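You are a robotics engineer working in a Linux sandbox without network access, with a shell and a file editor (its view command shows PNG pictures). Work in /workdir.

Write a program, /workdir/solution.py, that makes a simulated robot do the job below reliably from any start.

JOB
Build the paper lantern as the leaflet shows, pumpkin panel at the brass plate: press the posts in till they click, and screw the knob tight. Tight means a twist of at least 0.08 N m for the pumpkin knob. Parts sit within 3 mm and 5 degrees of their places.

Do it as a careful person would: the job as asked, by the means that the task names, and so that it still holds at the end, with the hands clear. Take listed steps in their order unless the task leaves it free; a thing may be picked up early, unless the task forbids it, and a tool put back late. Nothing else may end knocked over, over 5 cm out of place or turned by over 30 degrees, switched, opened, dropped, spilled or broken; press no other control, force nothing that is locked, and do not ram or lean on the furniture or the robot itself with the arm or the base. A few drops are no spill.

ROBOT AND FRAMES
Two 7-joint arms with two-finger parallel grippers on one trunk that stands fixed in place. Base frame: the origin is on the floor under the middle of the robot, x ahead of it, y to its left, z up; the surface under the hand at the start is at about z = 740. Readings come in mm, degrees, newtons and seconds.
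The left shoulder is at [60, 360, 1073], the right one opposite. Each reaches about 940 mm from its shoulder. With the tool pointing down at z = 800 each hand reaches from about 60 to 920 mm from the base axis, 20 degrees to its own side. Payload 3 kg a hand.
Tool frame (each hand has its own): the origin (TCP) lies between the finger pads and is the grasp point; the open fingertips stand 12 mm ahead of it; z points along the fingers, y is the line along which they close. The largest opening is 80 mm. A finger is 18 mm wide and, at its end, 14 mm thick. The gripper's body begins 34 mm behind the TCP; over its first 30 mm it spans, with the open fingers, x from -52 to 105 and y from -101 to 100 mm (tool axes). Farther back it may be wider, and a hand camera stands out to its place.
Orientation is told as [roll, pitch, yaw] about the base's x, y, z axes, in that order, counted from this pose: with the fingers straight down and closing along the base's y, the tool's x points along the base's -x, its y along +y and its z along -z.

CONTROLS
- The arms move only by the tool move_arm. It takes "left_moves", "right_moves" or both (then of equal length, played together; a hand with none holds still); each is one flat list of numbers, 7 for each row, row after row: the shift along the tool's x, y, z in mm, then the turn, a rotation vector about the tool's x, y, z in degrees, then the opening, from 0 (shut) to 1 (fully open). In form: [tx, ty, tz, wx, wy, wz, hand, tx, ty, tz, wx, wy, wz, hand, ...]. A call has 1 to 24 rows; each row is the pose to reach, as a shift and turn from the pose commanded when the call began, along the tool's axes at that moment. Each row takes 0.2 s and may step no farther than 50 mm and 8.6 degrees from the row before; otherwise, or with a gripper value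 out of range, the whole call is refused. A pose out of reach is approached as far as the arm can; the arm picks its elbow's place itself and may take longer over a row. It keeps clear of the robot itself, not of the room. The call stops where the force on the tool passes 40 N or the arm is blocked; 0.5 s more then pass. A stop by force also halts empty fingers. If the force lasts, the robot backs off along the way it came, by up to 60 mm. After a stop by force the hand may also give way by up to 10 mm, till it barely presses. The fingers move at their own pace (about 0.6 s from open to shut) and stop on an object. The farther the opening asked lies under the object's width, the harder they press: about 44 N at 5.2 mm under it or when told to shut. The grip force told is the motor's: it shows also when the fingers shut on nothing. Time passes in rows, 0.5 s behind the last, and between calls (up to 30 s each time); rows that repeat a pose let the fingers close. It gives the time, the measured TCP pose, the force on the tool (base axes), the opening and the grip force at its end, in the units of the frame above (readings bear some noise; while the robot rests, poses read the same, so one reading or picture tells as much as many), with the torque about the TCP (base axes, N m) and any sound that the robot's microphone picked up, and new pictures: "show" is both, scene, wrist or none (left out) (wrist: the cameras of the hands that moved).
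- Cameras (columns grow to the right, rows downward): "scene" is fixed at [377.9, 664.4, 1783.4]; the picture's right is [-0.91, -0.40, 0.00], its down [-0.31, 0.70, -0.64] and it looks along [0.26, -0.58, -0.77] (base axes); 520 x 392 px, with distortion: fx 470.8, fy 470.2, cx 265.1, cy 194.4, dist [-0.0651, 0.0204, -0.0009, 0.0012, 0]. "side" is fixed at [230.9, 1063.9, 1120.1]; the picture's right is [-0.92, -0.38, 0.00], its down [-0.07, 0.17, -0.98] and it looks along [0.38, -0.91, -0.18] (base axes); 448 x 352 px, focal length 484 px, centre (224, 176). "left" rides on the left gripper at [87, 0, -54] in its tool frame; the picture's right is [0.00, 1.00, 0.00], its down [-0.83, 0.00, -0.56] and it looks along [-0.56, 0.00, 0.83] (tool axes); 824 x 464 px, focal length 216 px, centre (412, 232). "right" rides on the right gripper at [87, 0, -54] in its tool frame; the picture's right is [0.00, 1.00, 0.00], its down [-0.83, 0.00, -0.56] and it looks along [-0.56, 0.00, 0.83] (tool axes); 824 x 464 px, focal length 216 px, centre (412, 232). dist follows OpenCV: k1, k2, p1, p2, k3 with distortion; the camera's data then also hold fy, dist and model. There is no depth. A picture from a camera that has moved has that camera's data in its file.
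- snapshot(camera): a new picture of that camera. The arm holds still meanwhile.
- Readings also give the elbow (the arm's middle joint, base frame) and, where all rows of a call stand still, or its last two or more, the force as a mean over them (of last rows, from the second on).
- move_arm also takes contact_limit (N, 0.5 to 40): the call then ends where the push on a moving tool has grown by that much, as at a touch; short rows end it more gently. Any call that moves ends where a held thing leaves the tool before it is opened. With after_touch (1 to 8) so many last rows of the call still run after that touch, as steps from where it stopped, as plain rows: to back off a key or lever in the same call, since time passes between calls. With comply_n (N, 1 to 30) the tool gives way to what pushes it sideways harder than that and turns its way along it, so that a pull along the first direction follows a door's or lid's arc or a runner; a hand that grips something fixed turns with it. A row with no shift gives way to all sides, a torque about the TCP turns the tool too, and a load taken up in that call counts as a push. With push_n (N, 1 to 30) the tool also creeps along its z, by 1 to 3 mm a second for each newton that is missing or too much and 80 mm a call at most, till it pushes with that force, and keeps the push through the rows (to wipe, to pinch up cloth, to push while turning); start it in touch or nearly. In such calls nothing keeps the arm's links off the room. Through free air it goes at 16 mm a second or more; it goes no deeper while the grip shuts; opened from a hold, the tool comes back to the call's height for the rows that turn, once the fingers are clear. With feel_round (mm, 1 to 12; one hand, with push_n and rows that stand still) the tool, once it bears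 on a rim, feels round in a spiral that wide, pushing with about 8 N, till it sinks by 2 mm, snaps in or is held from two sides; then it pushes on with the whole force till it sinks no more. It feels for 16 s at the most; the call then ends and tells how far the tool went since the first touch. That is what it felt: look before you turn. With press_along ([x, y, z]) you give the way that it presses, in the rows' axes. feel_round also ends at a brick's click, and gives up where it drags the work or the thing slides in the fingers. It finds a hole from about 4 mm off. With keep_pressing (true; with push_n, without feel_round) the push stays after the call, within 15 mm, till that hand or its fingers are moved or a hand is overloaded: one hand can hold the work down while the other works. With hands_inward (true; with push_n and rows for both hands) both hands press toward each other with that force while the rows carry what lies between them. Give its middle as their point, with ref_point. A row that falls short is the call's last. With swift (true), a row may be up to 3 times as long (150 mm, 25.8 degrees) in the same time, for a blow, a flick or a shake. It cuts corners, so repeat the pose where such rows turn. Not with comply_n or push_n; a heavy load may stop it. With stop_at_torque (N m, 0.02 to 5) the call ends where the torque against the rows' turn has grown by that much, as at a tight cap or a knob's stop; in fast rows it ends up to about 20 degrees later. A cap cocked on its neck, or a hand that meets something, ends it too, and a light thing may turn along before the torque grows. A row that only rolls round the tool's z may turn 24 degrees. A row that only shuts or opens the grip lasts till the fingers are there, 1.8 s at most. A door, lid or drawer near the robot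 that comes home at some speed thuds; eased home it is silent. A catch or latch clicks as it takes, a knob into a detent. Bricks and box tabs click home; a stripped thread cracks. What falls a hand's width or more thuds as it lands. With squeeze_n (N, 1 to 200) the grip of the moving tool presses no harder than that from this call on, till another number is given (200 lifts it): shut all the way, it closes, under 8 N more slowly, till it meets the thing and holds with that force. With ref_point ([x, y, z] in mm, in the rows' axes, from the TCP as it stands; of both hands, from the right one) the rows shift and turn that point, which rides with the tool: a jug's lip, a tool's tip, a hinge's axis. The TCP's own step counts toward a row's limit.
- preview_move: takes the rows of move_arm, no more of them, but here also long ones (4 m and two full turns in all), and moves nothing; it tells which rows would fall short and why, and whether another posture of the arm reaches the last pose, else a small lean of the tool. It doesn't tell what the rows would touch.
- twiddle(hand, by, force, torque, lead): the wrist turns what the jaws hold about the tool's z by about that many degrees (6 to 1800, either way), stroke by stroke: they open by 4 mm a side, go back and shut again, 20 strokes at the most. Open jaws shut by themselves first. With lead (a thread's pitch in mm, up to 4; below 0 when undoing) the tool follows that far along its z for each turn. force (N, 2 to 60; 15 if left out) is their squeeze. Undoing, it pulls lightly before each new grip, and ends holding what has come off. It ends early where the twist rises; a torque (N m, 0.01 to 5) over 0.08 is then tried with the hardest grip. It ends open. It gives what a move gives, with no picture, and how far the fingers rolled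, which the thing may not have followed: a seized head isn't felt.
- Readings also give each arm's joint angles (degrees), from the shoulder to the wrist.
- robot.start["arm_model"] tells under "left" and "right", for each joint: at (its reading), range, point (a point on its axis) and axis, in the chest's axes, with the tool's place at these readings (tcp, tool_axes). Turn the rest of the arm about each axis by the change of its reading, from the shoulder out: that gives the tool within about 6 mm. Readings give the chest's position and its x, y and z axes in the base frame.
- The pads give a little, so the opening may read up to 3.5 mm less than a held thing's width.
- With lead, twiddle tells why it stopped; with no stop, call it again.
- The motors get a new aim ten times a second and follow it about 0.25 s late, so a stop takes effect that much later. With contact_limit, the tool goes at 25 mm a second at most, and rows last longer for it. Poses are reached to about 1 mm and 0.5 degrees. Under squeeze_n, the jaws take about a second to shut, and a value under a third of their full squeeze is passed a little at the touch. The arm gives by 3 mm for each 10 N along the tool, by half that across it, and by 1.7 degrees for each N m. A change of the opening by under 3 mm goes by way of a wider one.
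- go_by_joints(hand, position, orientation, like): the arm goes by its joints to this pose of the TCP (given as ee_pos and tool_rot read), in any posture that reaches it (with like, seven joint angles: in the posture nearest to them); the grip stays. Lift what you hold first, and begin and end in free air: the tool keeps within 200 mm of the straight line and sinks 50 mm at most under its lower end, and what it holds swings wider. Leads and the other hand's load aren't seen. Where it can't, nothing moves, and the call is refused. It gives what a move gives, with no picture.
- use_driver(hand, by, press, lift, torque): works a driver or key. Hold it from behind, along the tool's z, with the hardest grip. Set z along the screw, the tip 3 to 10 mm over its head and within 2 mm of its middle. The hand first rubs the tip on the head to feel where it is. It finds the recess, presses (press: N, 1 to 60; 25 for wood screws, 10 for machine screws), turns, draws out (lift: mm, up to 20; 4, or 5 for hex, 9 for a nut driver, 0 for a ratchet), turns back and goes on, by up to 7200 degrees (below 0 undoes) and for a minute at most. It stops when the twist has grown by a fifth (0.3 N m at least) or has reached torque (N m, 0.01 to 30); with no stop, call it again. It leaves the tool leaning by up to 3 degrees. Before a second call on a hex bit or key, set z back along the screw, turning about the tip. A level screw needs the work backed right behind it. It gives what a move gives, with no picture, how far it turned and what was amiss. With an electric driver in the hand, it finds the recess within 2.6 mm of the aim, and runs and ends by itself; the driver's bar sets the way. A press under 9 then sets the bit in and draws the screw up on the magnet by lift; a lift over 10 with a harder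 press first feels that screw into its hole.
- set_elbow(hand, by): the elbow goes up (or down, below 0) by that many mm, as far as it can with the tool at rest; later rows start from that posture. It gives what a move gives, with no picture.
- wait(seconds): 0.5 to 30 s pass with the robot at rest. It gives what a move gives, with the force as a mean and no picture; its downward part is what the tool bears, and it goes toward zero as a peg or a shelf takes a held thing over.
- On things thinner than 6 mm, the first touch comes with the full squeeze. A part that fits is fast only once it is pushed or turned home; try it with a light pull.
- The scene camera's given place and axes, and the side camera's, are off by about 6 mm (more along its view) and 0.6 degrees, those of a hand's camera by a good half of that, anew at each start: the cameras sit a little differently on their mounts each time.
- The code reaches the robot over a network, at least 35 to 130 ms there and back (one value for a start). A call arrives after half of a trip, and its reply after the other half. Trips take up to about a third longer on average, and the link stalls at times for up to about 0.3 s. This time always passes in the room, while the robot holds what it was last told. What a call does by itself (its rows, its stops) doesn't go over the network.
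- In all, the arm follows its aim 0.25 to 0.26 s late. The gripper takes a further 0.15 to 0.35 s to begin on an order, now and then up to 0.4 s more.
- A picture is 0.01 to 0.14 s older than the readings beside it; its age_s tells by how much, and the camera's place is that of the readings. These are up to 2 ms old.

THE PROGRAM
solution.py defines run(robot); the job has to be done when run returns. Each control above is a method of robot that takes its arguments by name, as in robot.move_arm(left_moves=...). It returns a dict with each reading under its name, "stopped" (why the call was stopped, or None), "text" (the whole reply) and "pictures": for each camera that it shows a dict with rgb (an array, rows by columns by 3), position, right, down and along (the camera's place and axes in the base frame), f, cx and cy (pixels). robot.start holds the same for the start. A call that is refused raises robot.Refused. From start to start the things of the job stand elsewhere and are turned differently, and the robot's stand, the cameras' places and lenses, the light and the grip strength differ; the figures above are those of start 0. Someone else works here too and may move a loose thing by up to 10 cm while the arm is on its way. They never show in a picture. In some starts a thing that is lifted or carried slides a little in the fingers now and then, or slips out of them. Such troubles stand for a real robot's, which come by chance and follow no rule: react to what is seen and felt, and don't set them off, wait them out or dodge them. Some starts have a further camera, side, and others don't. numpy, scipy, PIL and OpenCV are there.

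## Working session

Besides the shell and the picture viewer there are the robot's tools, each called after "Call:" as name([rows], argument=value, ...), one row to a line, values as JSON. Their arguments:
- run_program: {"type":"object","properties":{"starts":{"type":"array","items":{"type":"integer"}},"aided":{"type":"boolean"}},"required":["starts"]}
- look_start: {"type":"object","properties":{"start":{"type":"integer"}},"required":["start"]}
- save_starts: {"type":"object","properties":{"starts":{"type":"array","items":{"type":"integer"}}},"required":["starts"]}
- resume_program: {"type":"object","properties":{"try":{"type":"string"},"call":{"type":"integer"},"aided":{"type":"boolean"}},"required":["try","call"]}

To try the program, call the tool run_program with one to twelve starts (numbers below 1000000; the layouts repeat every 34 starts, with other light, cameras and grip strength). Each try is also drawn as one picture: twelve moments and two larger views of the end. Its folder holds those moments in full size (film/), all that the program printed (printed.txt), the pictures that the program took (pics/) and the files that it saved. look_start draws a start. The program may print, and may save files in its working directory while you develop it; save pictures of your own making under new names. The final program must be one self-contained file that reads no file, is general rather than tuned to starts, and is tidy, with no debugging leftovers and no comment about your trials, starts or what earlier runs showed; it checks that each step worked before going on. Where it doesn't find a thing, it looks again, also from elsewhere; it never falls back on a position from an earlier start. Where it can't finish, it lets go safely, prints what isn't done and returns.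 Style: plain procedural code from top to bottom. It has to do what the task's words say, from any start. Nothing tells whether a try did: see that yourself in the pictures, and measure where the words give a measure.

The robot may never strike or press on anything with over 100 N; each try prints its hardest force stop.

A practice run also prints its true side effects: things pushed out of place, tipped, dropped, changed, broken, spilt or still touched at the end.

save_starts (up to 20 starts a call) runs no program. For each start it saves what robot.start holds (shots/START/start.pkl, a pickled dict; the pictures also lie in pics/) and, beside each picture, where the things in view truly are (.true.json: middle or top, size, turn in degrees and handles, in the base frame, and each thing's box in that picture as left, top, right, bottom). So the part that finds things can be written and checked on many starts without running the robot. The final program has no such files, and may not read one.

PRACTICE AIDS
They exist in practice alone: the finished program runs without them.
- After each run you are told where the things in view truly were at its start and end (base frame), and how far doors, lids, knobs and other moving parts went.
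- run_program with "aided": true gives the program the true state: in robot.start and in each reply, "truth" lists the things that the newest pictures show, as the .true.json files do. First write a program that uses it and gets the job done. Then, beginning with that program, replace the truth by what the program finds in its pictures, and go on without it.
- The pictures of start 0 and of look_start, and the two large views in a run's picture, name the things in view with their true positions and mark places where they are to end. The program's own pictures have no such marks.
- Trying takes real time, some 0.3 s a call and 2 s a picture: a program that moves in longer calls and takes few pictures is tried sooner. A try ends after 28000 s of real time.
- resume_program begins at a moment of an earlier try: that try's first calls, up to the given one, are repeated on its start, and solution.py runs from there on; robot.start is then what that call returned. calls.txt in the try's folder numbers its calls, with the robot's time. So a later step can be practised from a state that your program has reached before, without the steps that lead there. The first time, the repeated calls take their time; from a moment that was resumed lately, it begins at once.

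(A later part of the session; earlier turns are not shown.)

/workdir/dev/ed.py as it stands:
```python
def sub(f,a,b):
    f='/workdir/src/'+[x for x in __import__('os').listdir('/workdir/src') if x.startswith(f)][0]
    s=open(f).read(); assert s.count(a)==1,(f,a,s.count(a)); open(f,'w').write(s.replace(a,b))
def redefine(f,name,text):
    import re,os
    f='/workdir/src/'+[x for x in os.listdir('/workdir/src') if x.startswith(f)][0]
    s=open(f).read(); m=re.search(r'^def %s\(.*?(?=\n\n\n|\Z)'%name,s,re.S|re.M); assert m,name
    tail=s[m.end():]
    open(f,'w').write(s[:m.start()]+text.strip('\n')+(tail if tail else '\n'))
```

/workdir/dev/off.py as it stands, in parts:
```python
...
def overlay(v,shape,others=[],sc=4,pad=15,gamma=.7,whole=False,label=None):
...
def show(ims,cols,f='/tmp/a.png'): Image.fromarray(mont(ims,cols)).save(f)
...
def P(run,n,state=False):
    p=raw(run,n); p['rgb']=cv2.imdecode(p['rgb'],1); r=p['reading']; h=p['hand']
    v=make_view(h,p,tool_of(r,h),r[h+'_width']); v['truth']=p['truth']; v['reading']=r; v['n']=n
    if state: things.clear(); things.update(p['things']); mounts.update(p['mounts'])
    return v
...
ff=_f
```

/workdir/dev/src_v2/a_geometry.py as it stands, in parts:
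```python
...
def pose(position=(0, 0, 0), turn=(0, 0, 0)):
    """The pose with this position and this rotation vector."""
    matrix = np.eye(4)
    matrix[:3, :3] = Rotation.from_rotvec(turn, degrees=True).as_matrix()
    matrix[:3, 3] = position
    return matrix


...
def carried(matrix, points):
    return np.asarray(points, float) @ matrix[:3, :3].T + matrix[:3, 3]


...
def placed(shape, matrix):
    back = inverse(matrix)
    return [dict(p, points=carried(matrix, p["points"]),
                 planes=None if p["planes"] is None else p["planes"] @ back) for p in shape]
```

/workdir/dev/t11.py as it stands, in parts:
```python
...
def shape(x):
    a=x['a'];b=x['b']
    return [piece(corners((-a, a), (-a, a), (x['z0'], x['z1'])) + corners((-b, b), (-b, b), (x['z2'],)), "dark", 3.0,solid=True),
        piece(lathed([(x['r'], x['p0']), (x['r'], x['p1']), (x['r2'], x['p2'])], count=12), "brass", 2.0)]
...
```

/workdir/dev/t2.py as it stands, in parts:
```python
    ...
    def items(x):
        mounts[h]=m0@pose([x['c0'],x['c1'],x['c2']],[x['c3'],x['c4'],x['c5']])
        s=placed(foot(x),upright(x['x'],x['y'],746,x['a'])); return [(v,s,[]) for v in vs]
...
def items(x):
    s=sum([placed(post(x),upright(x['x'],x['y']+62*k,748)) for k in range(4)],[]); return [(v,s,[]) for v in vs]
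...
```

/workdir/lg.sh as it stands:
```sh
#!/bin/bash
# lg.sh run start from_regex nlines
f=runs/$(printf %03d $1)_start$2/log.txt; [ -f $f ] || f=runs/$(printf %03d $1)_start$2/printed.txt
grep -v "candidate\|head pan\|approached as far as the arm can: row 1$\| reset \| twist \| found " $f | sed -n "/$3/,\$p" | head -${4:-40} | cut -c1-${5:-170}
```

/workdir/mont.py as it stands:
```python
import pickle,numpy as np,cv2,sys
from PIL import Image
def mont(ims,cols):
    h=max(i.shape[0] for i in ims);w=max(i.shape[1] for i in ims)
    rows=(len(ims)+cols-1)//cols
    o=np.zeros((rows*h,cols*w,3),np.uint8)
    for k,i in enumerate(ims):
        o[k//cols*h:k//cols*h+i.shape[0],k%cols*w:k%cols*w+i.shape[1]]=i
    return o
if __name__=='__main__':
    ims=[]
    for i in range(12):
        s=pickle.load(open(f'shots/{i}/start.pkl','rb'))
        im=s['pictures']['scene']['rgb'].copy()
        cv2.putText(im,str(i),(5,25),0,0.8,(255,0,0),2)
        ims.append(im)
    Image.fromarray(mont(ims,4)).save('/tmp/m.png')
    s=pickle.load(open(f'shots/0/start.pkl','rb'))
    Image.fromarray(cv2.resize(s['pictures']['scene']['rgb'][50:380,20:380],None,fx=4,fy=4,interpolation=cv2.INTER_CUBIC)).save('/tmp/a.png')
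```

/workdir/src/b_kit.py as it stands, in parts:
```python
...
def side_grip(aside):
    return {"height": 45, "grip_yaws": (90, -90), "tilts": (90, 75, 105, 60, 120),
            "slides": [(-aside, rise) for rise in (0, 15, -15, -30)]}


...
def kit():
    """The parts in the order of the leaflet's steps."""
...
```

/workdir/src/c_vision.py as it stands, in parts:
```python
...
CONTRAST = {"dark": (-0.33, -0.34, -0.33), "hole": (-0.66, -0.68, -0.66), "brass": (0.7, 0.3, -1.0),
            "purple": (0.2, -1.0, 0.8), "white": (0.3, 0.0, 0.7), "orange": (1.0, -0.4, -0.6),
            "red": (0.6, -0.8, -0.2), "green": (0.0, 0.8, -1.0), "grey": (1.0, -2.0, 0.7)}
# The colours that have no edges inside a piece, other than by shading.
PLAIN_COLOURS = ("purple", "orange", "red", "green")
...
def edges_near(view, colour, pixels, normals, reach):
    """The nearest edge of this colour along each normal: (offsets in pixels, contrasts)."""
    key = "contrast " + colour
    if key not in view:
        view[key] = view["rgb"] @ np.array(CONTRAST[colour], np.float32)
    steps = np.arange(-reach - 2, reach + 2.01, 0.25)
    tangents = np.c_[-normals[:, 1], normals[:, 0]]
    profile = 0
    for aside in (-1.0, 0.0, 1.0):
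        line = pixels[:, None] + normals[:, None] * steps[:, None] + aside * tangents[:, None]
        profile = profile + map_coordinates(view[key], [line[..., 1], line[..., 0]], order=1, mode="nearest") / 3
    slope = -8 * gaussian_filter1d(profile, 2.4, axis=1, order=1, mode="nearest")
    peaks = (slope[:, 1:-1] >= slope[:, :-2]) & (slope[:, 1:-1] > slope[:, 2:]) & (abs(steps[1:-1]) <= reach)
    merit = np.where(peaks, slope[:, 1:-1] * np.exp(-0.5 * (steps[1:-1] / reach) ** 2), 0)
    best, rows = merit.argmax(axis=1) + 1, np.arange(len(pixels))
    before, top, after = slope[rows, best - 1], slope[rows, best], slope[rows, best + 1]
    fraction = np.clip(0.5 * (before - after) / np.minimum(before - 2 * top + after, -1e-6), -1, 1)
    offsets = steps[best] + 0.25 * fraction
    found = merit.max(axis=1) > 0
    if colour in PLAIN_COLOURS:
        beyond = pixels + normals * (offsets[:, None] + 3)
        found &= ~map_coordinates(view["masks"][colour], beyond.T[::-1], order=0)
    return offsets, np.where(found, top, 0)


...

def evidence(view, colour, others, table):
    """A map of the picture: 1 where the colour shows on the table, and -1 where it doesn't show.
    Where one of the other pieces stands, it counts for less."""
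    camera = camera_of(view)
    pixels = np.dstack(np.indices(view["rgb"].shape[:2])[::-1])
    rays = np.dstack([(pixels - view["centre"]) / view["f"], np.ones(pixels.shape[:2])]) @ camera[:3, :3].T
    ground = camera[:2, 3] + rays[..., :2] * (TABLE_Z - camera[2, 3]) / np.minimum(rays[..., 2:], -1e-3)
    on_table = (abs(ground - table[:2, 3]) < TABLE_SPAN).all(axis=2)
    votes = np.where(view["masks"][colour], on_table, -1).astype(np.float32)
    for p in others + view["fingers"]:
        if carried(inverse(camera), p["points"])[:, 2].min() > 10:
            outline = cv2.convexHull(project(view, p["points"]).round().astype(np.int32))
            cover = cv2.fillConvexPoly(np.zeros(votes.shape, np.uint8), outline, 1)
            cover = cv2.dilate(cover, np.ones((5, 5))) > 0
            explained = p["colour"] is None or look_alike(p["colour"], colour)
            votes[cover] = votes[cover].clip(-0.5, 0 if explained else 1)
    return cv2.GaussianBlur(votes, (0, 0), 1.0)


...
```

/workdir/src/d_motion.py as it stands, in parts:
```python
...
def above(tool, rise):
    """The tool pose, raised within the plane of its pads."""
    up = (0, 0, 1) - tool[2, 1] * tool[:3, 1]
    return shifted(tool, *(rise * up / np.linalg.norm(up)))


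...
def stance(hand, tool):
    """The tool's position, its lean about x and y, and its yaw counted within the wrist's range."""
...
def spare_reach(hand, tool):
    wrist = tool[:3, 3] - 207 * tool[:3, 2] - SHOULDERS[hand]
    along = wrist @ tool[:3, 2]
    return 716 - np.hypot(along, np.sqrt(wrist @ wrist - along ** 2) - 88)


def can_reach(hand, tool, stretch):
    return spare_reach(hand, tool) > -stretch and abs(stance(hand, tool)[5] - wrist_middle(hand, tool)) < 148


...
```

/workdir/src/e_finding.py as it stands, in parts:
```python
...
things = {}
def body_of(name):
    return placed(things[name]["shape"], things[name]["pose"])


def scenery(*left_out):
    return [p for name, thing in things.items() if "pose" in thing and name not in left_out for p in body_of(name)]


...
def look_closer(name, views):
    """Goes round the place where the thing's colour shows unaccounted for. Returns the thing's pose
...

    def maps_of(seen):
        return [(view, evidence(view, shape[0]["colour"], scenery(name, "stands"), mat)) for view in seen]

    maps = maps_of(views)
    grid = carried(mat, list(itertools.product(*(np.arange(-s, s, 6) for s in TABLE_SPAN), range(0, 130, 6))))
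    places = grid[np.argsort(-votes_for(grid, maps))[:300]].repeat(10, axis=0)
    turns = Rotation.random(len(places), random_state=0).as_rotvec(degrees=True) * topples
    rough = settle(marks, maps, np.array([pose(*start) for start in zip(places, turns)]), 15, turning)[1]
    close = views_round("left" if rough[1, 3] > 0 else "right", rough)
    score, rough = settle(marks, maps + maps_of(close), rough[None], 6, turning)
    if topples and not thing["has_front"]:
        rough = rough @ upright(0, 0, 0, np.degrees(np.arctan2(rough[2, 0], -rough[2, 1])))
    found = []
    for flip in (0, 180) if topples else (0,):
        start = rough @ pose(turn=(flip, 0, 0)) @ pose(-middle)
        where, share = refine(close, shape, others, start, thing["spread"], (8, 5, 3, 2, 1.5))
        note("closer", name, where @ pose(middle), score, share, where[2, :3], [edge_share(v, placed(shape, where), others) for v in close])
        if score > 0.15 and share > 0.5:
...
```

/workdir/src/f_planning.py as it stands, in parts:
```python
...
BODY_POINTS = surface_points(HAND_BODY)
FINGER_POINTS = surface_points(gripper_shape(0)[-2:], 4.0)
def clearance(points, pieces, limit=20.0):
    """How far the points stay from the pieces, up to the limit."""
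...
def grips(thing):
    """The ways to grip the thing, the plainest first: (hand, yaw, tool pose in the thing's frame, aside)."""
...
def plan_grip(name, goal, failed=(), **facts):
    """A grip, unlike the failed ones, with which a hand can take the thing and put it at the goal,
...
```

Call:
run_program(starts=[0,3,5,10], aided=true)

```text
start 0: the program ran to its end; ended at 746 s after 490 calls; force stops 0; side effects: none; picture: runs/024_start0/film.png
truly, at the start (base frame, mm): battery tea light middle [578.0, 15.0, 759.0], turned 50.0 degrees; pumpkin lantern panel middle [845.0, 165.0, 800.0], turned -90.0 degrees; bat lantern panel middle [845.0, -305.0, 800.0], turned -90.0 degrees; leaf lantern panel middle [845.0, 295.0, 800.0], turned -90.0 degrees; acorn lantern panel middle [845.0, -175.0, 800.0], turned -90.0 degrees; lantern roof middle [734.0, -306.0, 771.0], turned 150.0 degrees; corner post middle [690.0, 335.0, 812.0], turned -90.0 degrees; corner post middle [690.0, 273.0, 812.0], turned -90.0 degrees; corner post middle [690.0, 211.0, 812.0], turned -90.0 degrees; corner post middle [690.0, 149.0, 812.0], turned -90.0 degrees; pumpkin knob middle [710.0, -111.0, 760.0], turned -132.0 degrees; lantern foot middle [790.0, -5.0, 757.0], turned -90.0 degrees; lantern project board middle [760.0, -5.0, 754.0], turned -90.0 degrees
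truly, at the end (base frame, mm): battery tea light middle [578.0, 15.0, 759.0], turned 50.0 degrees; pumpkin lantern panel middle [845.0, 165.0, 800.0], turned -90.0 degrees; bat lantern panel middle [845.0, -305.0, 800.0], turned -90.0 degrees; leaf lantern panel middle [845.0, 295.0, 800.0], turned -90.0 degrees; acorn lantern panel middle [845.0, -175.0, 800.0], turned -90.0 degrees; lantern roof middle [734.0, -306.0, 771.0], turned 150.0 degrees; corner post middle [676.0, 67.0, 816.0], turned -90.0 degrees; corner post middle [676.0, -27.0, 816.0], turned -90.0 degrees; corner post middle [770.0, 66.0, 816.0], turned -90.0 degrees; corner post middle [770.0, -28.0, 816.0], turned -1.0 degrees; pumpkin knob middle [710.0, -111.0, 760.0], turned -132.0 degrees
Stopped: end of the experiment. Not done: tea light, acorn panel, leaf panel, bat panel, pumpkin panel, roof, knob.
c80 p21 DROPPED post 1; c80 p21 LOST post 1; c160 p42 OFFER post 1; c168 p45 TAKEN post 1; c202 p51 DROPPED post 2; c202 p51 LOST post 2; c258 p66 DROPPED post 3; c258 p66 LOST post 3; c338 p87 OFFER post 3; c346 p90 TAKEN post 3; c380 p96 DROPPED post 4; c380 p96 LOST post 4; c460 p117 OFFER post 4; c468 p120 TAKEN post 4
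real 1002 cpu 94 calls 490

start 3: the program ran to its end; ended at 279 s after 167 calls; force stops 0; side effects: none; picture: runs/024_start3/film.png
truly, at the start (base frame, mm): battery tea light middle [572.0, -99.0, 764.0], turned 91.0 degrees; pumpkin lantern panel middle [795.0, 65.0, 800.0], turned -90.0 degrees; bat lantern panel middle [795.0, -405.0, 800.0], turned -90.0 degrees; leaf lantern panel middle [795.0, 195.0, 800.0], turned -90.0 degrees; acorn lantern panel middle [795.0, -275.0, 800.0], turned -90.0 degrees; lantern roof middle [686.0, -497.0, 771.0], turned 155.0 degrees; corner post middle [640.0, 235.0, 812.0], turned -90.0 degrees; corner post middle [640.0, 173.0, 812.0], turned -90.0 degrees; corner post middle [640.0, 111.0, 812.0], turned -90.0 degrees; corner post middle [640.0, 49.0, 812.0], turned -90.0 degrees; pumpkin knob middle [674.0, -293.0, 760.0], turned -80.0 degrees; lantern project board middle [710.0, -105.0, 754.0], turned -90.0 degrees; lantern foot middle [740.0, -105.0, 757.0], turned -90.0 degrees
truly, at the end (base frame, mm): battery tea light middle [588.0, -219.0, 764.0], turned 92.0 degrees; pumpkin lantern panel middle [795.0, 65.0, 800.0], turned -90.0 degrees; bat lantern panel middle [795.0, -405.0, 800.0], turned -90.0 degrees; leaf lantern panel middle [795.0, 195.0, 800.0], turned -90.0 degrees; acorn lantern panel middle [795.0, -275.0, 800.0], turned -90.0 degrees; lantern roof middle [686.0, -497.0, 771.0], turned 155.0 degrees; corner post middle [640.0, 235.0, 812.0], turned -90.0 degrees; corner post middle [640.0, 173.0, 812.0], turned -90.0 degrees; corner post middle [640.0, 111.0, 812.0], turned -90.0 degrees; corner post middle [728.0, 29.0, 755.0], turned -94.0 degrees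; pumpkin knob middle [674.0, -293.0, 760.0], turned -80.0 degrees
Stopped: no hand can take the post 1 as it lies. Not done: post 1, post 2, post 3, post 4, tea light, acorn panel, leaf panel, bat panel, pumpkin panel, roof, knob.
c98 p26 DROPPED post 1; c98 p26 LOST post 1
real 379 cpu 47 calls 167

start 5: the program ran to its end; ended at 373 s after 216 calls; force stops 0; side effects: none; picture: runs/024_start5/film.png
truly, at the start (base frame, mm): battery tea light middle [589.0, -216.0, 759.0], turned -116.0 degrees; pumpkin lantern panel middle [845.0, 115.0, 800.0], turned -90.0 degrees; bat lantern panel middle [845.0, -355.0, 800.0], turned -90.0 degrees; leaf lantern panel middle [845.0, 245.0, 800.0], turned -90.0 degrees; acorn lantern panel middle [845.0, -225.0, 800.0], turned -90.0 degrees; lantern roof middle [728.0, -450.0, 771.0], turned -74.0 degrees; corner post middle [690.0, 285.0, 812.0], turned -90.0 degrees; corner post middle [690.0, 223.0, 812.0], turned -90.0 degrees; corner post middle [690.0, 161.0, 812.0], turned -90.0 degrees; corner post middle [690.0, 99.0, 812.0], turned -90.0 degrees; pumpkin knob middle [805.0, -263.0, 760.0], turned 45.0 degrees
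truly, at the end (base frame, mm): battery tea light middle [589.0, -216.0, 759.0], turned -116.0 degrees; pumpkin lantern panel middle [845.0, 115.0, 800.0], turned -90.0 degrees; bat lantern panel middle [845.0, -355.0, 800.0], turned -90.0 degrees; leaf lantern panel middle [845.0, 245.0, 800.0], turned -90.0 degrees; acorn lantern panel middle [845.0, -225.0, 800.0], turned -90.0 degrees; lantern roof middle [728.0, -450.0, 771.0], turned -74.0 degrees; corner post middle [690.0, 285.0, 812.0], turned -90.0 degrees; corner post middle [690.0, 223.0, 812.0], turned -90.0 degrees; corner post middle [690.0, 161.0, 812.0], turned -90.0 degrees; corner post middle [683.0, -89.0, 770.0], turned -90.0 degrees; pumpkin knob middle [805.0, -263.0, 760.0], turned 45.0 degrees
Stopped: the post 1 can't be handed over. Not done: post 1, post 2, post 3, post 4, tea light, acorn panel, leaf panel, bat panel, pumpkin panel, roof, knob.
c62 p17 BLOCKED foot; c88 p24 DROPPED post 1; c88 p24 LOST post 1; c167 p45 MOVED post 1; c178 p48 OFFER post 1; c181 p49 GONE post 1; c185 p50 GONE post 1; c190 p51 GONE post 1; c195 p52 GONE post 1; c200 p53 MOVED post 1
real 493 cpu 48 calls 216

start 10: the program ran to its end; ended at 244 s after 151 calls; force stops 0; side effects: none; picture: runs/024_start10/film.png
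truly, at the start (base frame, mm): battery tea light middle [743.0, -138.0, 764.0], turned -21.0 degrees; pumpkin lantern panel middle [795.0, 165.0, 800.0], turned -90.0 degrees; bat lantern panel middle [795.0, -305.0, 800.0], turned -90.0 degrees; leaf lantern panel middle [795.0, 295.0, 800.0], turned -90.0 degrees; acorn lantern panel middle [795.0, -175.0, 800.0], turned -90.0 degrees; lantern roof middle [694.0, -365.0, 771.0], turned -165.0 degrees; corner post middle [640.0, 335.0, 812.0], turned -90.0 degrees; corner post middle [640.0, 273.0, 812.0], turned -90.0 degrees; corner post middle [640.0, 211.0, 812.0], turned -90.0 degrees; corner post middle [640.0, 149.0, 812.0], turned -90.0 degrees; pumpkin knob middle [666.0, -137.0, 760.0], turned 135.0 degrees; lantern project board middle [710.0, -5.0, 754.0], turned -90.0 degrees; lantern foot middle [740.0, -5.0, 757.0], turned -90.0 degrees
truly, at the end (base frame, mm): battery tea light middle [743.0, -138.0, 764.0], turned -22.0 degrees; pumpkin lantern panel middle [795.0, 165.0, 800.0], turned -90.0 degrees; bat lantern panel middle [795.0, -305.0, 800.0], turned -90.0 degrees; leaf lantern panel middle [795.0, 295.0, 800.0], turned -90.0 degrees; acorn lantern panel middle [795.0, -175.0, 800.0], turned -90.0 degrees; lantern roof middle [694.0, -365.0, 771.0], turned -165.0 degrees; corner post middle [640.0, 335.0, 812.0], turned -90.0 degrees; corner post middle [640.0, 273.0, 812.0], turned -90.0 degrees; corner post middle [640.0, 211.0, 812.0], turned -90.0 degrees; corner post middle [766.0, -121.0, 770.0], turned -167.0 degrees; pumpkin knob middle [666.0, -137.0, 760.0], turned 135.0 degrees
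Stopped: the post 1 is not to be found. Not done: post 1, post 2, post 3, post 4, tea light, acorn panel, leaf panel, bat panel, pumpkin panel, roof, knob.
c80 p21 DROPPED post 1; c80 p21 LOST post 1
real 333 cpu 45 calls 151
```

```bash
cd /workdir; for s in 3 5 10; do echo == $s; ./lg.sh 24 $s "DROPPED" 44 170; done; echo == 0;  ./lg.sh 24 0 "closer" 36 170
```

```text
== 3
163s c98 p26 DROPPED post 1 3 8 <730.4 -102.9 1007.6|-0.0 172.0 0.2>
163s c98 p26 LOST post 1
      TRUE p27 corner post (728.0, 29.0, 755.0) -94.0 90
268s c163 p44 closer post 1 <724.4 29.7 755.5|-66.8 72.8 -71.1> 0.55 0.90 [-0.02 -1.   -0.01] [0.31 0.33 0.40 0.50]
268s c163 p44 closer post 1 <733.2 29.1 755.6|68.2 -71.2 -73.1> 0.55 0.71 [-0.02  1.    0.01] [0.28 0.25 0.28 0.30]
277s c165 p44 elbow left 52.15 [ -33.4  312.8 1380.7]
== 5
152s c88 p24 DROPPED post 1 3 8 <750.8 -69.4 1008.4|0.2 172.1 -0.3>
152s c88 p24 LOST post 1
      TRUE p25 corner post (685.0, -87.0, 770.0) -90.0 106
259s c155 p41 elbow right 47.46 [ 302.1 -313.1 1285.5]
259s c157 p42 closer post 1 <679.1 -86.0 780.0|-6.7 -148.8 92.0> 0.31 0.68 [ 0.03 -0.89 -0.45] [0.91 0.79 0.89 0.30]
259s c157 p42 closer post 1 <680.1 -87.1 777.9|6.1 90.0 152.4> 0.31 0.40 [0.03 0.88 0.48] [0.24 0.31 0.37 0.25]
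259s c157 p42 plan post 1 left 90 [680.67 -75.86 792.89  11.6    0.55 -96.52] 0 -90 9.00 [-0. -7. 45.]
272s c163 p43 measure post 1 <686.4 -32.7 806.6|-6.5 -149.4 92.0> 0.67 0.78
      TRUE p44 letter s block (865.0, -215.0, 498.0) -90.0 0
276s c165 p44 measure post 1 <693.4 -35.1 808.4|-9.8 -146.8 88.6> 0.87 0.86
278s c167 p45 measure post 1 <694.0 -35.3 808.4|-11.6 -146.6 89.1> 0.79 0.71
278s c167 p45 MOVED post 1
280s c168 p45 plan post 1 left 90 [ 685.27  -77.65  794.16   12.45    0.49 -101.07] 0 -90 9.00 [-0. -7. 45.]
281s c170 p46 measure post 1 <697.0 -35.9 808.3|-11.6 -145.8 87.7> 0.86 1.00
285s c172 p47 measure post 1 <697.7 -36.2 808.1|-12.8 -145.4 87.8> 0.84 0.92
288s c174 p48 measure post 1 <696.4 -36.0 807.8|-13.9 -145.9 89.1> 0.74 0.72
290s c175 p48 closed post 1 16.7 <0.7 -0.9 -0.2|-1.3 -0.5 -0.0>
296s c178 p48 OFFER post 1 <659.1 -54.9 976.1|100.8 100.8 -42.0> [ -2.8  36.   38.1  99.7  34.7  34.1 -90.7] [ 302.4  320.8 1291.6]
296s c178 p48 plan post 1 right 180 [ 659.12 -103.52  996.68   59.42    0.04   -0.12] 0 -180 4.00 [ 0.  0. 98.]
      TRUE p49 corner post (659.0, -79.0, 971.0) 90.0 47
300s c181 p49 measure post 1 <659.1 -18.7 946.5|0.2 -88.4 156.7> 0.46 0.63
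300s c181 p49 GONE post 1
302s c182 p49 plan post 1 right 180 [ 659.12 -103.52  996.68   59.42    0.04   -0.12] 0 -180 4.00 [ 0.  0. 98.]
307s c185 p50 measure post 1 <659.1 -18.6 948.3|0.2 -89.6 156.0> 0.44 0.60
307s c185 p50 GONE post 1
310s c186 p50 plan post 1 right 0 [ 659.12 -103.52  996.68   59.42    0.04  179.88] 0 0 4.00 [ 0.  0. 98.]
318s c190 p51 measure post 1 <659.1 -19.3 946.1|0.2 -87.4 157.2> 0.34 0.60
318s c190 p51 GONE post 1
320s c191 p51 plan post 1 right 180 [ 659.12 -103.52  996.68   55.3   -28.57  -13.95] 0 -180 4.00 [ 0.  0. 98.]
330s c195 p52 measure post 1 <659.0 -17.8 945.6|0.1 -88.2 156.8> 0.31 0.72
330s c195 p52 GONE post 1
332s c196 p52 plan post 1 right 0 [ 659.12 -103.52  996.68   55.39   28.67  193.71] 0 0 4.00 [ 0.  0. 98.]
342s c200 p53 measure post 1 <659.1 -18.3 945.7|0.2 -87.9 156.9> 0.35 0.62
342s c200 p53 MOVED post 1
352s c204 p53 elbow right 41.23 [ -32.5 -323.4 1381.9]
      TRUE p54 corner post (684.0, -87.0, 794.0) -94.0 105
358s c209 p54 held post 1 <0.0 -0.0 0.0|0.0 -0.0 0.0> 0.25
358s c210 p55    loose <-0.0 0.0 -0.7|-0.0 -0.3 -0.0> [0.35 0.85] [0.54 0.87]
== 10
136s c80 p21 DROPPED post 1 7 10 <762.8 -48.1 1008.7|-0.3 171.7 -0.3>
136s c80 p21 LOST post 1
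      TRUE p22 corner post (766.0, -121.0, 770.0) -167.0 90
236s c148 p39 closer post 1 <767.2 -127.4 767.6|-85.1 -8.2 16.5> 0.67 0.35 [-0.08 -0.99  0.08] [0.20 0.11 0.11 0.39]
236s c148 p39 closer post 1 <767.0 -125.1 766.9|92.2 15.8 8.1> 0.67 0.35 [-0.08  1.   -0.06] [0.09 0.15 0.09 0.88]
== 0
232s c147 p39 closer post 1 <619.5 156.8 756.6|-57.8 71.3 -80.3> 0.63 0.61 [-0.02 -0.99  0.13] [0.29 0.31 0.27 0.32]
232s c147 p39 closer post 1 <620.1 156.7 756.8|70.0 -83.0 -73.6> 0.63 0.91 [-0.02  0.99 -0.14] [0.71 0.72 0.76 0.79]
232s c147 p39 plan post 1 left -90 [ 633.67  153.95  765.72   -0.36   -7.86 -190.76] 0 90 9.00 [-0.  7. 45.]
238s c149 p39 elbow left 66.09 [ 257.6  355.7 1335.6]
238s c151 p40 measure post 1 <678.6 145.8 765.5|69.0 -83.5 -73.0> 0.82 0.56
244s c154 p41 measure post 1 <679.5 145.6 765.9|69.0 -83.1 -73.1> 0.75 0.70
246s c156 p42 measure post 1 <679.6 145.5 766.1|69.4 -83.4 -72.8> 0.70 0.62
248s c157 p42 closed post 1 17.0 <-0.1 0.6 0.9|0.2 0.3 0.2>
255s c160 p42 OFFER post 1 <658.4 -5.5 975.8|101.2 101.0 -41.9> [-12.2  34.   43.4 104.8  33.3  35.  -93.2] [ 293.8  355.  1298.7]
255s c160 p42 plan post 1 right 0 [ 658.36  -48.97 1007.36   45.52   -0.     -0.3 ] 0 0 4.00 [ 0.  0. 98.]
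      TRUE p43 corner post (658.0, -26.0, 984.0) -1.0 45
259s c163 p43 measure post 1 <658.4 20.1 939.1|45.6 0.1 -0.3> 0.96 0.94
260s c165 p44 measure post 1 <658.4 19.6 938.8|45.7 0.2 -0.3> 0.95 0.96
263s c167 p45 measure post 1 <658.4 19.5 938.7|45.6 0.2 -0.3> 0.92 0.97
265s c168 p45 closed post 1 17.7 <0.2 -0.2 0.1|-0.2 0.0 -0.1>
265s c168 p45 TAKEN post 1 [ 0.  -0.6  0. ] [ 17.7  21.    2.  106.2  57.5  51.8 -17.2] [ 240.  -299.7 1340. ]
275s c173 p45 elbow left 52.15 [ -40.2  312.8 1381.1]
      TRUE p46 corner post (769.0, -28.0, 869.0) 0.0 0
281s c178 p46 held post 1 <-0.0 -0.1 -0.0|-0.0 0.0 0.0> 0.99
281s c178 p46 measure foot <721.8 18.0 746.0|0.0 0.0 -0.2> 0.84 0.75
      TRUE p47 corner post (768.0, -27.0, 836.0) 0.0 0
282s c180 p47 held post 1 <-0.0 -0.0 0.0|-0.0 -0.0 0.0> 0.99
282s c180 p47 measure foot <721.6 18.1 746.0|0.0 0.0 -0.1> 0.84 0.76
      >> heard: snap
288s c183 p47 lowered post 1 -0.45 <-0.4 0.3 0.5|-0.1 -0.2 0.1> [-1.3 -0.8 10.4] [-0.05  0.07 -0.02] heard: snap
      TRUE p48 corner post (769.0, -29.0, 816.0) 0.0 0
294s c188 p48 measure foot <722.1 18.6 746.0|0.0 0.0 -0.1> 0.90 0.71
294s c188 p48 sits post 1 <0.7 -0.4 -0.3|-0.0 0.1 -0.3> 1.00
294s c188 p48 plan post 2 left 0 [689.88 210.72 846.     0.01  -0.05  -1.83] 0 0 4.00 [ 0.  0. 98.]
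304s c194 p49 measure post 2 <689.8 210.6 748.0|-0.0 -0.1 -0.4> 0.97 0.95
305s c196 p50 measure post 2 <689.3 210.4 748.0|-0.1 -0.1 0.2> 1.00 0.95
308s c198 p51 measure post 2 <689.7 210.4 748.0|-0.1 -0.1 0.0> 0.95 0.96
310s c199 p51 closed post 2 18.2 <-0.7 1.3 -0.1|-0.0 -0.1 -0.0>
      >> heard: thud
316s c202 p51 DROPPED post 2 3 8 <766.5 63.3 1012.9|0.0 179.8 -0.2>
316s c202 p51 LOST post 2
```

```bash
cd /workdir/dev && cat > t24.py <<'E'
import off
from off import *
ims=[]
for s,n,w in ((3,41,pose((724.4,29.7,755.5),(-66.8,72.8,-71.1))),(5,39,pose((679.1,-86.0,780.0),(-6.7,-148.8,92.0))),(10,36,pose((767.2,-127.4,767.6),(-85.1,-8.2,16.5)))):
    vs=[P((24,s),k,state=True) for k in range(n,n+4)]
    ims+=[overlay(v,placed(things['post 1']['shape'],w@pose((0,0,-60))),scenery('post 1'),sc=380,pad=35) for v in vs]
show(ims,4)
E
python t24.py
```

```text
(no output)
```

View /tmp/a.png

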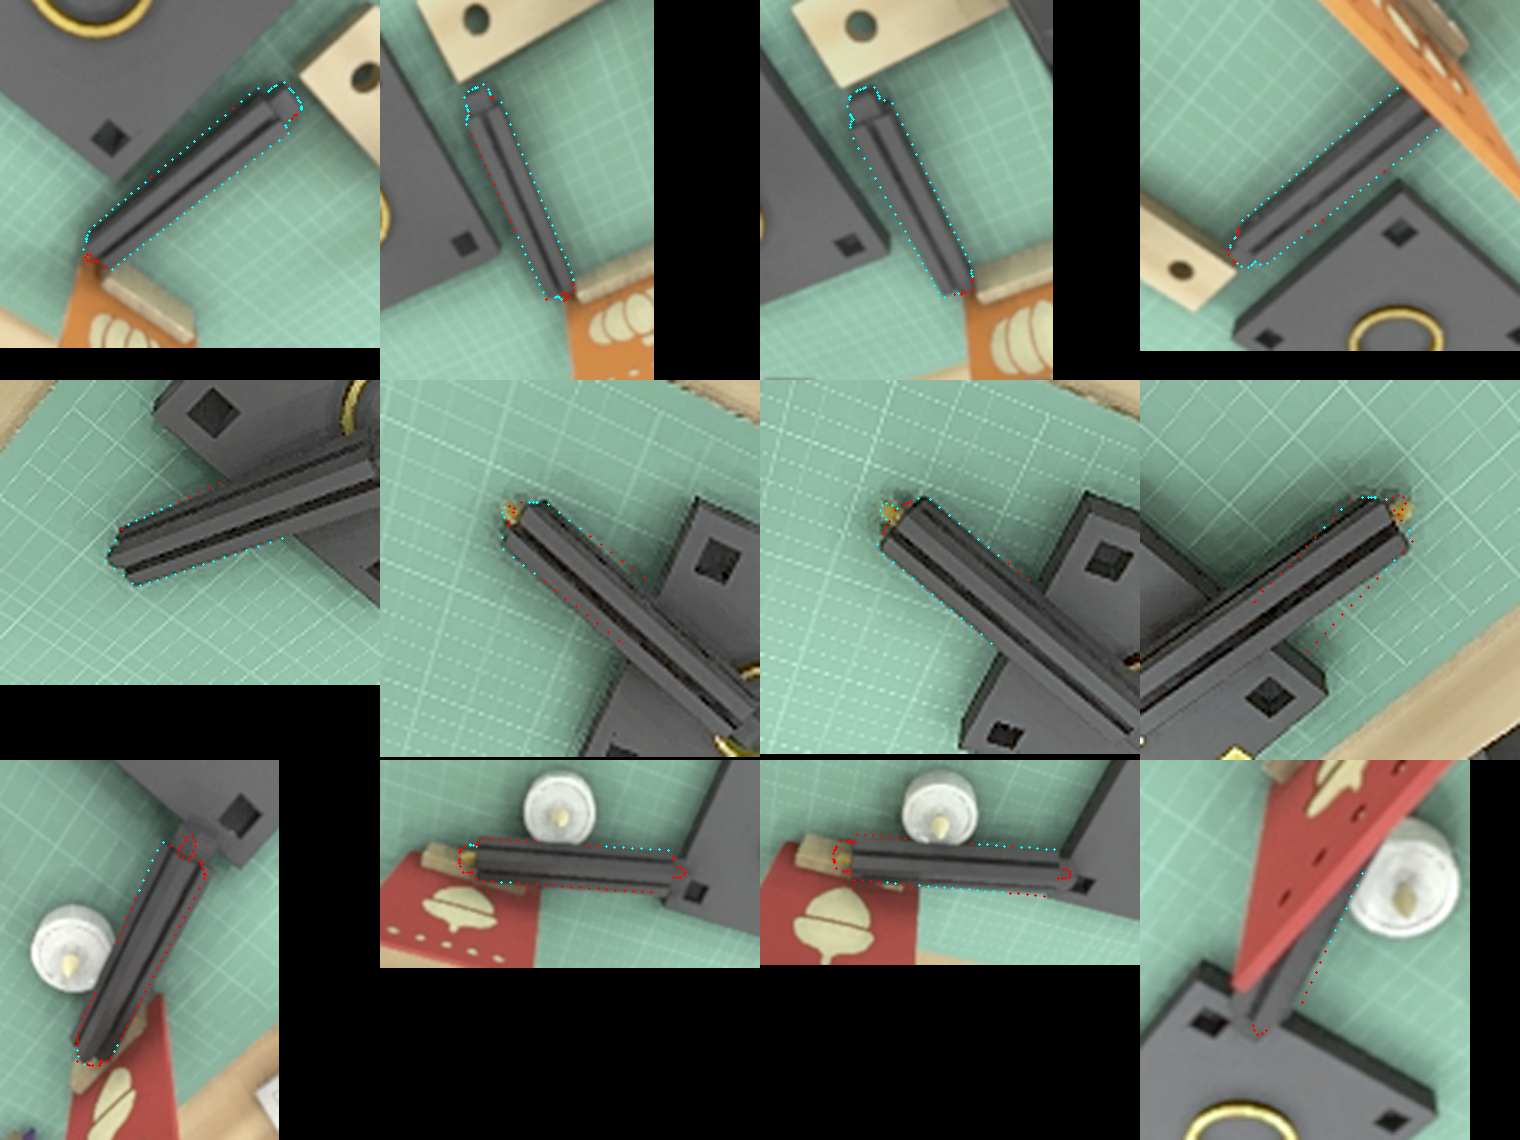

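```bash
cd /workdir/dev && python - <<'E'
from ed import *
sub('c_','''"green": (0.0, 0.8, -1.0), "grey": (1.0, -2.0, 0.7)}''','''"green": (0.0, 0.8, -1.0),
            "grey": [(-0.33, -0.34, -0.33), (0.67, -2.34, 0.67)]}''')
sub('c_','''view["rgb"] @ np.array(CONTRAST[colour], np.float32)''','''(view["rgb"] @ np.array(CONTRAST[colour], np.float32, ndmin=2).T).min(axis=2)''')
sub('c_','''def evidence(view, colour, others, table):''','''def evidence(view, colour, others, table, doubtful):''')
sub('c_','''    Where one of the other pieces stands, it counts for less."""''','''    Where one of the other pieces may account for the colour, it counts as doubtful."""''')
sub('c_','''clip(-0.5, 0 if explained else 1)''','''clip(-0.5, doubtful if explained else 1)''')
sub('e_','''    def maps_of(seen):
        return [(view, evidence(view, shape[0]["colour"], scenery(name, "stands"), mat)) for view in seen]

    maps = maps_of(views)''','''    def maps_of(seen, doubtful):
        return [(view, evidence(view, shape[0]["colour"], scenery(name, "stands"), mat, doubtful)) for view in seen]

    maps = maps_of(views, 0)''')
sub('e_','''maps + maps_of(close), rough[None]''','''maps_of(views + 3 * close, DOUBT), rough[None]''')
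E
cat > t27.py <<'E'
import off
from off import *
import re,time
off.DOUBT=float(sys.argv[1])
def cases(runs):
    for run in runs:
        for d in sorted(glob.glob(f'/workdir/runs/{run:03d}_*')):
            s=int(d.split('start')[1]); L_=open(d+'/log.txt').read()
            ms=sorted(set((int(a),b) for a,b in re.findall(r'p(\d+) closer (post \d|\w+ panel|roof|knob|tea light)',L_)))
            for n,name in (ms[:1] if run==23 else ms): yield run,s,n,name
KEY={'post':'corner post','roof':'lantern roof','knob':'pumpkin knob','tea':'battery tea light','acorn':'acorn lantern panel','leaf':'leaf lantern panel','bat':'bat lantern panel','pumpkin':'pumpkin lantern panel'}
if __name__=='__main__':
  for run,s,n,name in cases(eval(sys.argv[2])):
    views=[P((run,s),k,state=True) for k in range(n-17,n+1)]
    off.views_round=lambda h,w: views[14:]
    things[name].update({k:v for k,v in kit()[name].items() if k not in('stand','spread')})
    out=[]; off.note=lambda *a: out.append(a)
    w=look_closer(name,views[:14])
    r=out[0][2]
    tr=[t for v in views[14:] for t in v['truth'] or [] if t['name']==KEY[name.split()[0]]]
    tr=min(tr,key=lambda t:np.linalg.norm(t['centre']-r[:3,3])) if tr else None
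    print(run,s,name,'TRUE',tr and (tr['centre'],tr['tilt']),'GOT',w is not None and (carried(w,[(0,0,64)])[0].round(),round(np.degrees(np.arccos(w[2,2])))),'score %.2f'%out[0][3],[(round(o[4],2),round(np.mean(o[6]),2)) for o in out if o[0]=='closer'],end=' ')
    if w is not None:
        things[name]['pose']=w; p=plan_grip(name,None,**things[name]['side_grip']) if things[name]['side_grip'] else 0; print('plan',bool(p),end='')
    print()
E
python - <<'E'
import sys; sys.path.insert(0,'/workdir/dev')
from ed import *
sub('b_','''    return {"height": 45, "grip_yaws"''','''    return {"opening": 27, "height": 45, "grip_yaws"''')
E
(python t27.py 0 "[23,24]" > /tmp/o1 & python t27.py 0.7 "[23,24]" > /tmp/o2; wait); cat /tmp/o1; echo; cat /tmp/o2
```

```text
23 0 post 1 TRUE None GOT (array([618., 149., 758.]), 99) score 0.72 [(np.float64(0.62), np.float64(0.35)), (np.float64(0.93), np.float64(0.82))] plan True
23 10 post 1 TRUE None GOT (array([741., -89., 765.]), 101) score 0.52 [(np.float64(0.58), np.float64(0.37)), (np.float64(0.37), np.float64(0.22))] plan True
23 3 post 1 TRUE None GOT (array([789., -52., 755.]), 90) score 0.64 [(np.float64(0.92), np.float64(0.85)), (np.float64(0.59), np.float64(0.46))] plan True
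23 5 post 1 TRUE None GOT (array([623.,  99., 759.]), 100) score 0.73 [(np.float64(0.61), np.float64(0.4)), (np.float64(0.91), np.float64(0.86))] plan True
24 0 post 1 TRUE ([616.0, 157.0, 756.0], 98) GOT (array([616., 157., 756.]), 98) score 0.72 [(np.float64(0.62), np.float64(0.39)), (np.float64(0.92), np.float64(0.86))] plan True
24 0 post 3 TRUE ([682.0, 121.0, 769.0], 88) GOT (array([682., 121., 769.]), 87) score 0.62 [(np.float64(0.75), np.float64(0.46)), (np.float64(0.98), np.float64(0.95))] plan True
24 0 post 4 TRUE ([684.0, 164.0, 767.0], 90) GOT (array([684., 164., 767.]), 90) score 0.79 [(np.float64(0.63), np.float64(0.46)), (np.float64(0.97), np.float64(0.96))] plan True
24 10 post 1 TRUE ([766.0, -121.0, 770.0], 90) GOT (array([ 766., -122.,  768.]), 92) score 0.66 [(np.float64(0.39), np.float64(0.25)), (np.float64(0.58), np.float64(0.5))] plan True
24 3 post 1 TRUE ([728.0, 29.0, 755.0], 90) GOT (array([728.,  29., 756.]), 90) score 0.62 [(np.float64(0.84), np.float64(0.47)), (np.float64(0.68), np.float64(0.36))] plan False
24 5 post 1 TRUE ([685.0, -87.0, 770.0], 106) GOT (array([679., -90., 778.]), 116) score 0.35 [(np.float64(0.67), np.float64(0.75)), (np.float64(0.5), np.float64(0.38))] plan True

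23 0 post 1 TRUE None GOT (array([618., 149., 758.]), 99) score 0.74 [(np.float64(0.62), np.float64(0.35)), (np.float64(0.92), np.float64(0.82))] plan True
23 10 post 1 TRUE None GOT False score 0.74 [(np.float64(0.5), np.float64(0.28)), (np.float64(0.31), np.float64(0.12))] 
23 3 post 1 TRUE None GOT (array([789., -52., 755.]), 90) score 0.67 [(np.float64(0.92), np.float64(0.85)), (np.float64(0.59), np.float64(0.46))] plan True
23 5 post 1 TRUE None GOT (array([623.,  99., 759.]), 100) score 0.75 [(np.float64(0.61), np.float64(0.4)), (np.float64(0.91), np.float64(0.86))] plan True
24 0 post 1 TRUE ([616.0, 157.0, 756.0], 98) GOT (array([616., 157., 756.]), 98) score 0.73 [(np.float64(0.62), np.float64(0.39)), (np.float64(0.92), np.float64(0.86))] plan True
24 0 post 3 TRUE ([682.0, 121.0, 769.0], 88) GOT (array([682., 121., 769.]), 87) score 0.78 [(np.float64(0.69), np.float64(0.38)), (np.float64(0.98), np.float64(0.95))] plan True
24 0 post 4 TRUE ([684.0, 164.0, 767.0], 90) GOT (array([684., 164., 767.]), 90) score 0.82 [(np.float64(0.63), np.float64(0.46)), (np.float64(0.97), np.float64(0.96))] plan True
24 10 post 1 TRUE ([766.0, -121.0, 770.0], 90) GOT (array([ 765., -122.,  769.]), 90) score 0.70 [(np.float64(0.45), np.float64(0.29)), (np.float64(0.68), np.float64(0.53))] plan False
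24 3 post 1 TRUE ([728.0, 29.0, 755.0], 90) GOT (array([728.,  29., 756.]), 90) score 0.67 [(np.float64(0.84), np.float64(0.47)), (np.float64(0.68), np.float64(0.36))] plan False
24 5 post 1 TRUE ([685.0, -87.0, 770.0], 106) GOT (array([685., -87., 770.]), 105) score 0.73 [(np.float64(0.92), np.float64(0.84)), (np.float64(0.52), np.float64(0.49))] plan True
```

```bash
cd /workdir/dev && sed -i 's/\[(round(o\[4\],2),round(np.mean(o\[6\]),2)) for o in out if o\[0\]==.closer.\]/ff([(o[4],np.mean(o[6])) for o in out if o[0]=="closer"])/' t27.py && cat > t28.py <<'E'
import off
from off import *
off.note=lambda *a:None
for s,n,w in ((3,44,pose((724.4,29.7,755.5),(-66.8,72.8,-71.1))),(10,39,pose((766,-125.1,769),(92.2,15.8,8.1)))):
    v=P((24,s),n,state=True); name='post 1'; th={**things[name],**kit()[name]['side_grip']}; th['pose']=w@pose((0,0,-60))
    print(s,ff(th['pose']),th['pose'][:3,2])
    for hand,yaw,grip,aside in grips(th):
        if hand!='left': continue
        T=th['pose']@grip
        if T[2,2]>0: continue
        finger=FINGER_POINTS+(0,13.5,0); fingers,body=carried(T,np.vstack([finger,finger*(1,-1,1)])),carried(T,BODY_POINTS)
        up=(above(T,1)-T)[:3,3]
        cl={k:round(min(clearance(np.vstack([fingers,body])+r*up,body_of(k)) for r in (0,20,45,75,105)),1) for k in things if 'pose' in things[k] and k!=name}
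        print(yaw,ff(stance(hand,T)),[round(spare_reach(h,T)) for h in ('left','right')],[can_reach(h,T,0) for h in ('left','right')],round(fingers[:,2].min()),round(clearance(body,placed(th['shape'],th['pose']))),{k:float(x) for k,x in cl.items() if x<6})
E
(python t27.py 0.5 "[23,24]" > /tmp/o1 & python t28.py > /tmp/o2; wait); cat /tmp/o1; echo; cat /tmp/o2 | sed 's/np\.//g'
```

```text
23 0 post 1 TRUE None GOT (array([618., 149., 758.]), 99) score 0.73 [[0.62 0.35] [0.93 0.82]] plan True
23 10 post 1 TRUE None GOT (array([740., -88., 765.]), 100) score 0.67 [[0.58 0.37] [0.33 0.20]] plan True
23 3 post 1 TRUE None GOT (array([789., -52., 755.]), 90) score 0.66 [[0.92 0.85] [0.59 0.46]] plan True
23 5 post 1 TRUE None GOT (array([623.,  99., 759.]), 100) score 0.74 [[0.61 0.40] [0.91 0.86]] plan True
24 0 post 1 TRUE ([616.0, 157.0, 756.0], 98) GOT (array([616., 157., 756.]), 98) score 0.73 [[0.62 0.39] [0.92 0.86]] plan True
24 0 post 3 TRUE ([682.0, 121.0, 769.0], 88) GOT (array([682., 121., 769.]), 87) score 0.74 [[0.70 0.41] [0.98 0.95]] plan True
24 0 post 4 TRUE ([684.0, 164.0, 767.0], 90) GOT (array([684., 164., 767.]), 90) score 0.81 [[0.62 0.46] [0.97 0.96]] plan True
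24 10 post 1 TRUE ([766.0, -121.0, 770.0], 90) GOT (array([ 765., -122.,  769.]), 91) score 0.69 [[0.42 0.27] [0.66 0.55]] plan True
24 3 post 1 TRUE ([728.0, 29.0, 755.0], 90) GOT (array([728.,  29., 756.]), 90) score 0.66 [[0.84 0.47] [0.68 0.36]] plan False
24 5 post 1 TRUE ([685.0, -87.0, 770.0], 106) GOT (array([685., -87., 770.]), 106) score 0.62 [[0.92 0.86] [0.51 0.48]] plan True

3 <664.5 33.7 755.8|-66.8 72.8 -71.1> [ 1.   -0.07 -0.01]
90 [709.46  30.55 762.58   1.14   0.23  -3.8 ] [65, 40] [True_, True_] 750 20 {'foot': -3.7}
90 [709.46  30.55 762.58   2.11  15.2   -3.65] [15, -5] [True_, False_] 748 20 {'foot': -3.6}
90 [709.46  30.55 762.58   0.12 -14.74  -3.95] [106, 76] [True_, True_] 748 20 {'foot': -4.0}
90 [709.46  30.55 762.58   3.03  30.17  -3.5 ] [-39, -54] [False_, False_] 747 9 {'foot': -3.6, 'pumpkin panel': -1.3}
90 [709.46  30.55 762.58  -0.95 -29.7   -4.1 ] [134, 101] [True_, True_] 747 20 {'foot': -4.2, 'post 2': -6.4}
90 [724.43  29.56 762.5    1.14   0.23  -3.8 ] [51, 27] [True_, True_] 749 20 {'foot': -4.7}
90 [694.49  31.55 762.66   1.14   0.23  -3.8 ] [79, 52] [True_, True_] 750 20 {'foot': -2.7}
90 [724.43  29.56 762.5    2.11  15.2   -3.65] [1, -18] [True_, False_] 748 20 {'foot': -4.6, 'pumpkin panel': -1.5}
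90 [694.49  31.55 762.66   2.11  15.2   -3.65] [29, 7] [True_, True_] 748 20 {'foot': -2.7}
90 [724.43  29.56 762.5    0.12 -14.74  -3.95] [93, 64] [True_, True_] 748 20 {'foot': -5.0}
90 [694.49  31.55 762.66   0.12 -14.74  -3.95] [119, 88] [True_, True_] 748 20 {'foot': -3.0, 'post 2': -5.2}
90 [724.43  29.56 762.5    3.03  30.17  -3.5 ] [-53, -67] [False_, False_] 747 12 {'foot': -4.5, 'pumpkin panel': -1.5}
90 [694.49  31.55 762.66   3.03  30.17  -3.5 ] [-25, -41] [False_, False_] 747 9 {'foot': -2.6, 'pumpkin panel': -1.2}
90 [724.43  29.56 762.5   -0.95 -29.7   -4.1 ] [121, 90] [True_, True_] 747 20 {'foot': -5.2, 'post 2': 2.4, 'stands': 1.5}
90 [694.49  31.55 762.66  -0.95 -29.7   -4.1 ] [147, 112] [True_, True_] 747 20 {'foot': -3.2, 'post 2': -6.8}
90 [679.53  32.54 762.74   1.14   0.23  -3.8 ] [92, 64] [True_, True_] 750 20 {'foot': -1.7, 'post 2': 5.1}
90 [679.53  32.54 762.74   2.11  15.2   -3.65] [43, 20] [True_, True_] 748 20 {'foot': -1.7}
90 [679.53  32.54 762.74   0.12 -14.74  -3.95] [133, 99] [True_, True_] 748 20 {'foot': -1.9, 'post 2': -6.4}
90 [679.53  32.54 762.74   3.03  30.17  -3.5 ] [-11, -29] [False_, False_] 747 9 {'foot': -1.7, 'pumpkin panel': 5.5}
90 [679.53  32.54 762.74  -0.95 -29.7   -4.1 ] [160, 124] [True_, True_] 747 20 {'foot': -2.1, 'post 2': -6.9}
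10 <750.5 -67.2 772.6|92.2 15.8 8.1> [ 0.26 -0.96 -0.06]
-90 [ 762.76 -110.9   776.87    2.16    5.19  -74.87] [-67, 38] [False_, True_] 762 20 {'tea light': 0.8, 'acorn panel': -1.4}
-90 [ 762.76 -110.9   776.87   16.69    9.    -75.45] [-109, 38] [False_, True_] 760 20 {'tea light': -0.5, 'acorn panel': -1.5}
-90 [ 762.76 -110.9   776.87  -12.31    1.18  -74.28] [-29, 33] [False_, True_] 761 20 {'tea light': 1.7, 'acorn panel': -1.2}
-90 [ 762.76 -110.9   776.87   31.26   12.6   -76.07] [-154, 35] [False_, True_] 759 9 {'tea light': 1.2, 'acorn panel': -1.5}
-90 [ 762.76 -110.9   776.87  -26.72   -3.03  -73.68] [0, 24] [True_, True_] 760 20 {'tea light': 1.4, 'acorn panel': 3.5}
-90 [ 766.63 -125.36  775.97    2.16    5.19  -74.87] [-78, 38] [False_, True_] 761 20 {'tea light': -0.8, 'acorn panel': -1.5}
-90 [758.88 -96.44 777.77   2.16   5.19 -74.87] [-55, 37] [False_, True_] 763 20 {'acorn panel': -1.3}
-90 [ 766.63 -125.36  775.97   16.69    9.    -75.45] [-121, 38] [False_, True_] 759 20 {'tea light': -1.8, 'acorn panel': -1.5}
-90 [758.88 -96.44 777.77  16.69   9.   -75.45] [-98, 39] [False_, True_] 761 20 {'acorn panel': -1.4}
-90 [ 766.63 -125.36  775.97  -12.31    1.18  -74.28] [-40, 35] [False_, True_] 760 20 {'tea light': -1.1, 'acorn panel': -1.5}
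-90 [758.88 -96.44 777.77 -12.31   1.18 -74.28] [-18, 31] [False_, True_] 762 20 {'tea light': 5.6, 'acorn panel': 2.5}
-90 [ 766.63 -125.36  775.97   31.26   12.6   -76.07] [-166, 33] [False_, True_] 758 12 {'tea light': -2.5, 'acorn panel': -1.5}
-90 [758.88 -96.44 777.77  31.26  12.6  -76.07] [-142, 36] [False_, True_] 760 9 {'acorn panel': -1.5}
-90 [ 766.63 -125.36  775.97  -26.72   -3.03  -73.68] [-11, 26] [False_, True_] 759 20 {'tea light': -2.3, 'acorn panel': -0.2}
-90 [758.88 -96.44 777.77 -26.72  -3.03 -73.68] [10, 21] [True_, True_] 760 20 {}
-90 [755.01 -81.98 778.66   2.16   5.19 -74.87] [-44, 36] [False_, True_] 764 20 {'foot': 4.0, 'acorn panel': 2.5}
-90 [755.01 -81.98 778.66  16.69   9.   -75.45] [-86, 38] [False_, True_] 762 20 {'foot': 4.6, 'acorn panel': -1.5}
-90 [755.01 -81.98 778.66 -12.31   1.18 -74.28] [-8, 29] [False_, True_] 763 20 {}
-90 [755.01 -81.98 778.66  31.26  12.6  -76.07] [-130, 36] [False_, True_] 761 9 {'foot': 5.8, 'acorn panel': -1.4}
-90 [755.01 -81.98 778.66 -26.72  -3.03 -73.68] [21, 18] [True_, True_] 761 20 {}
```

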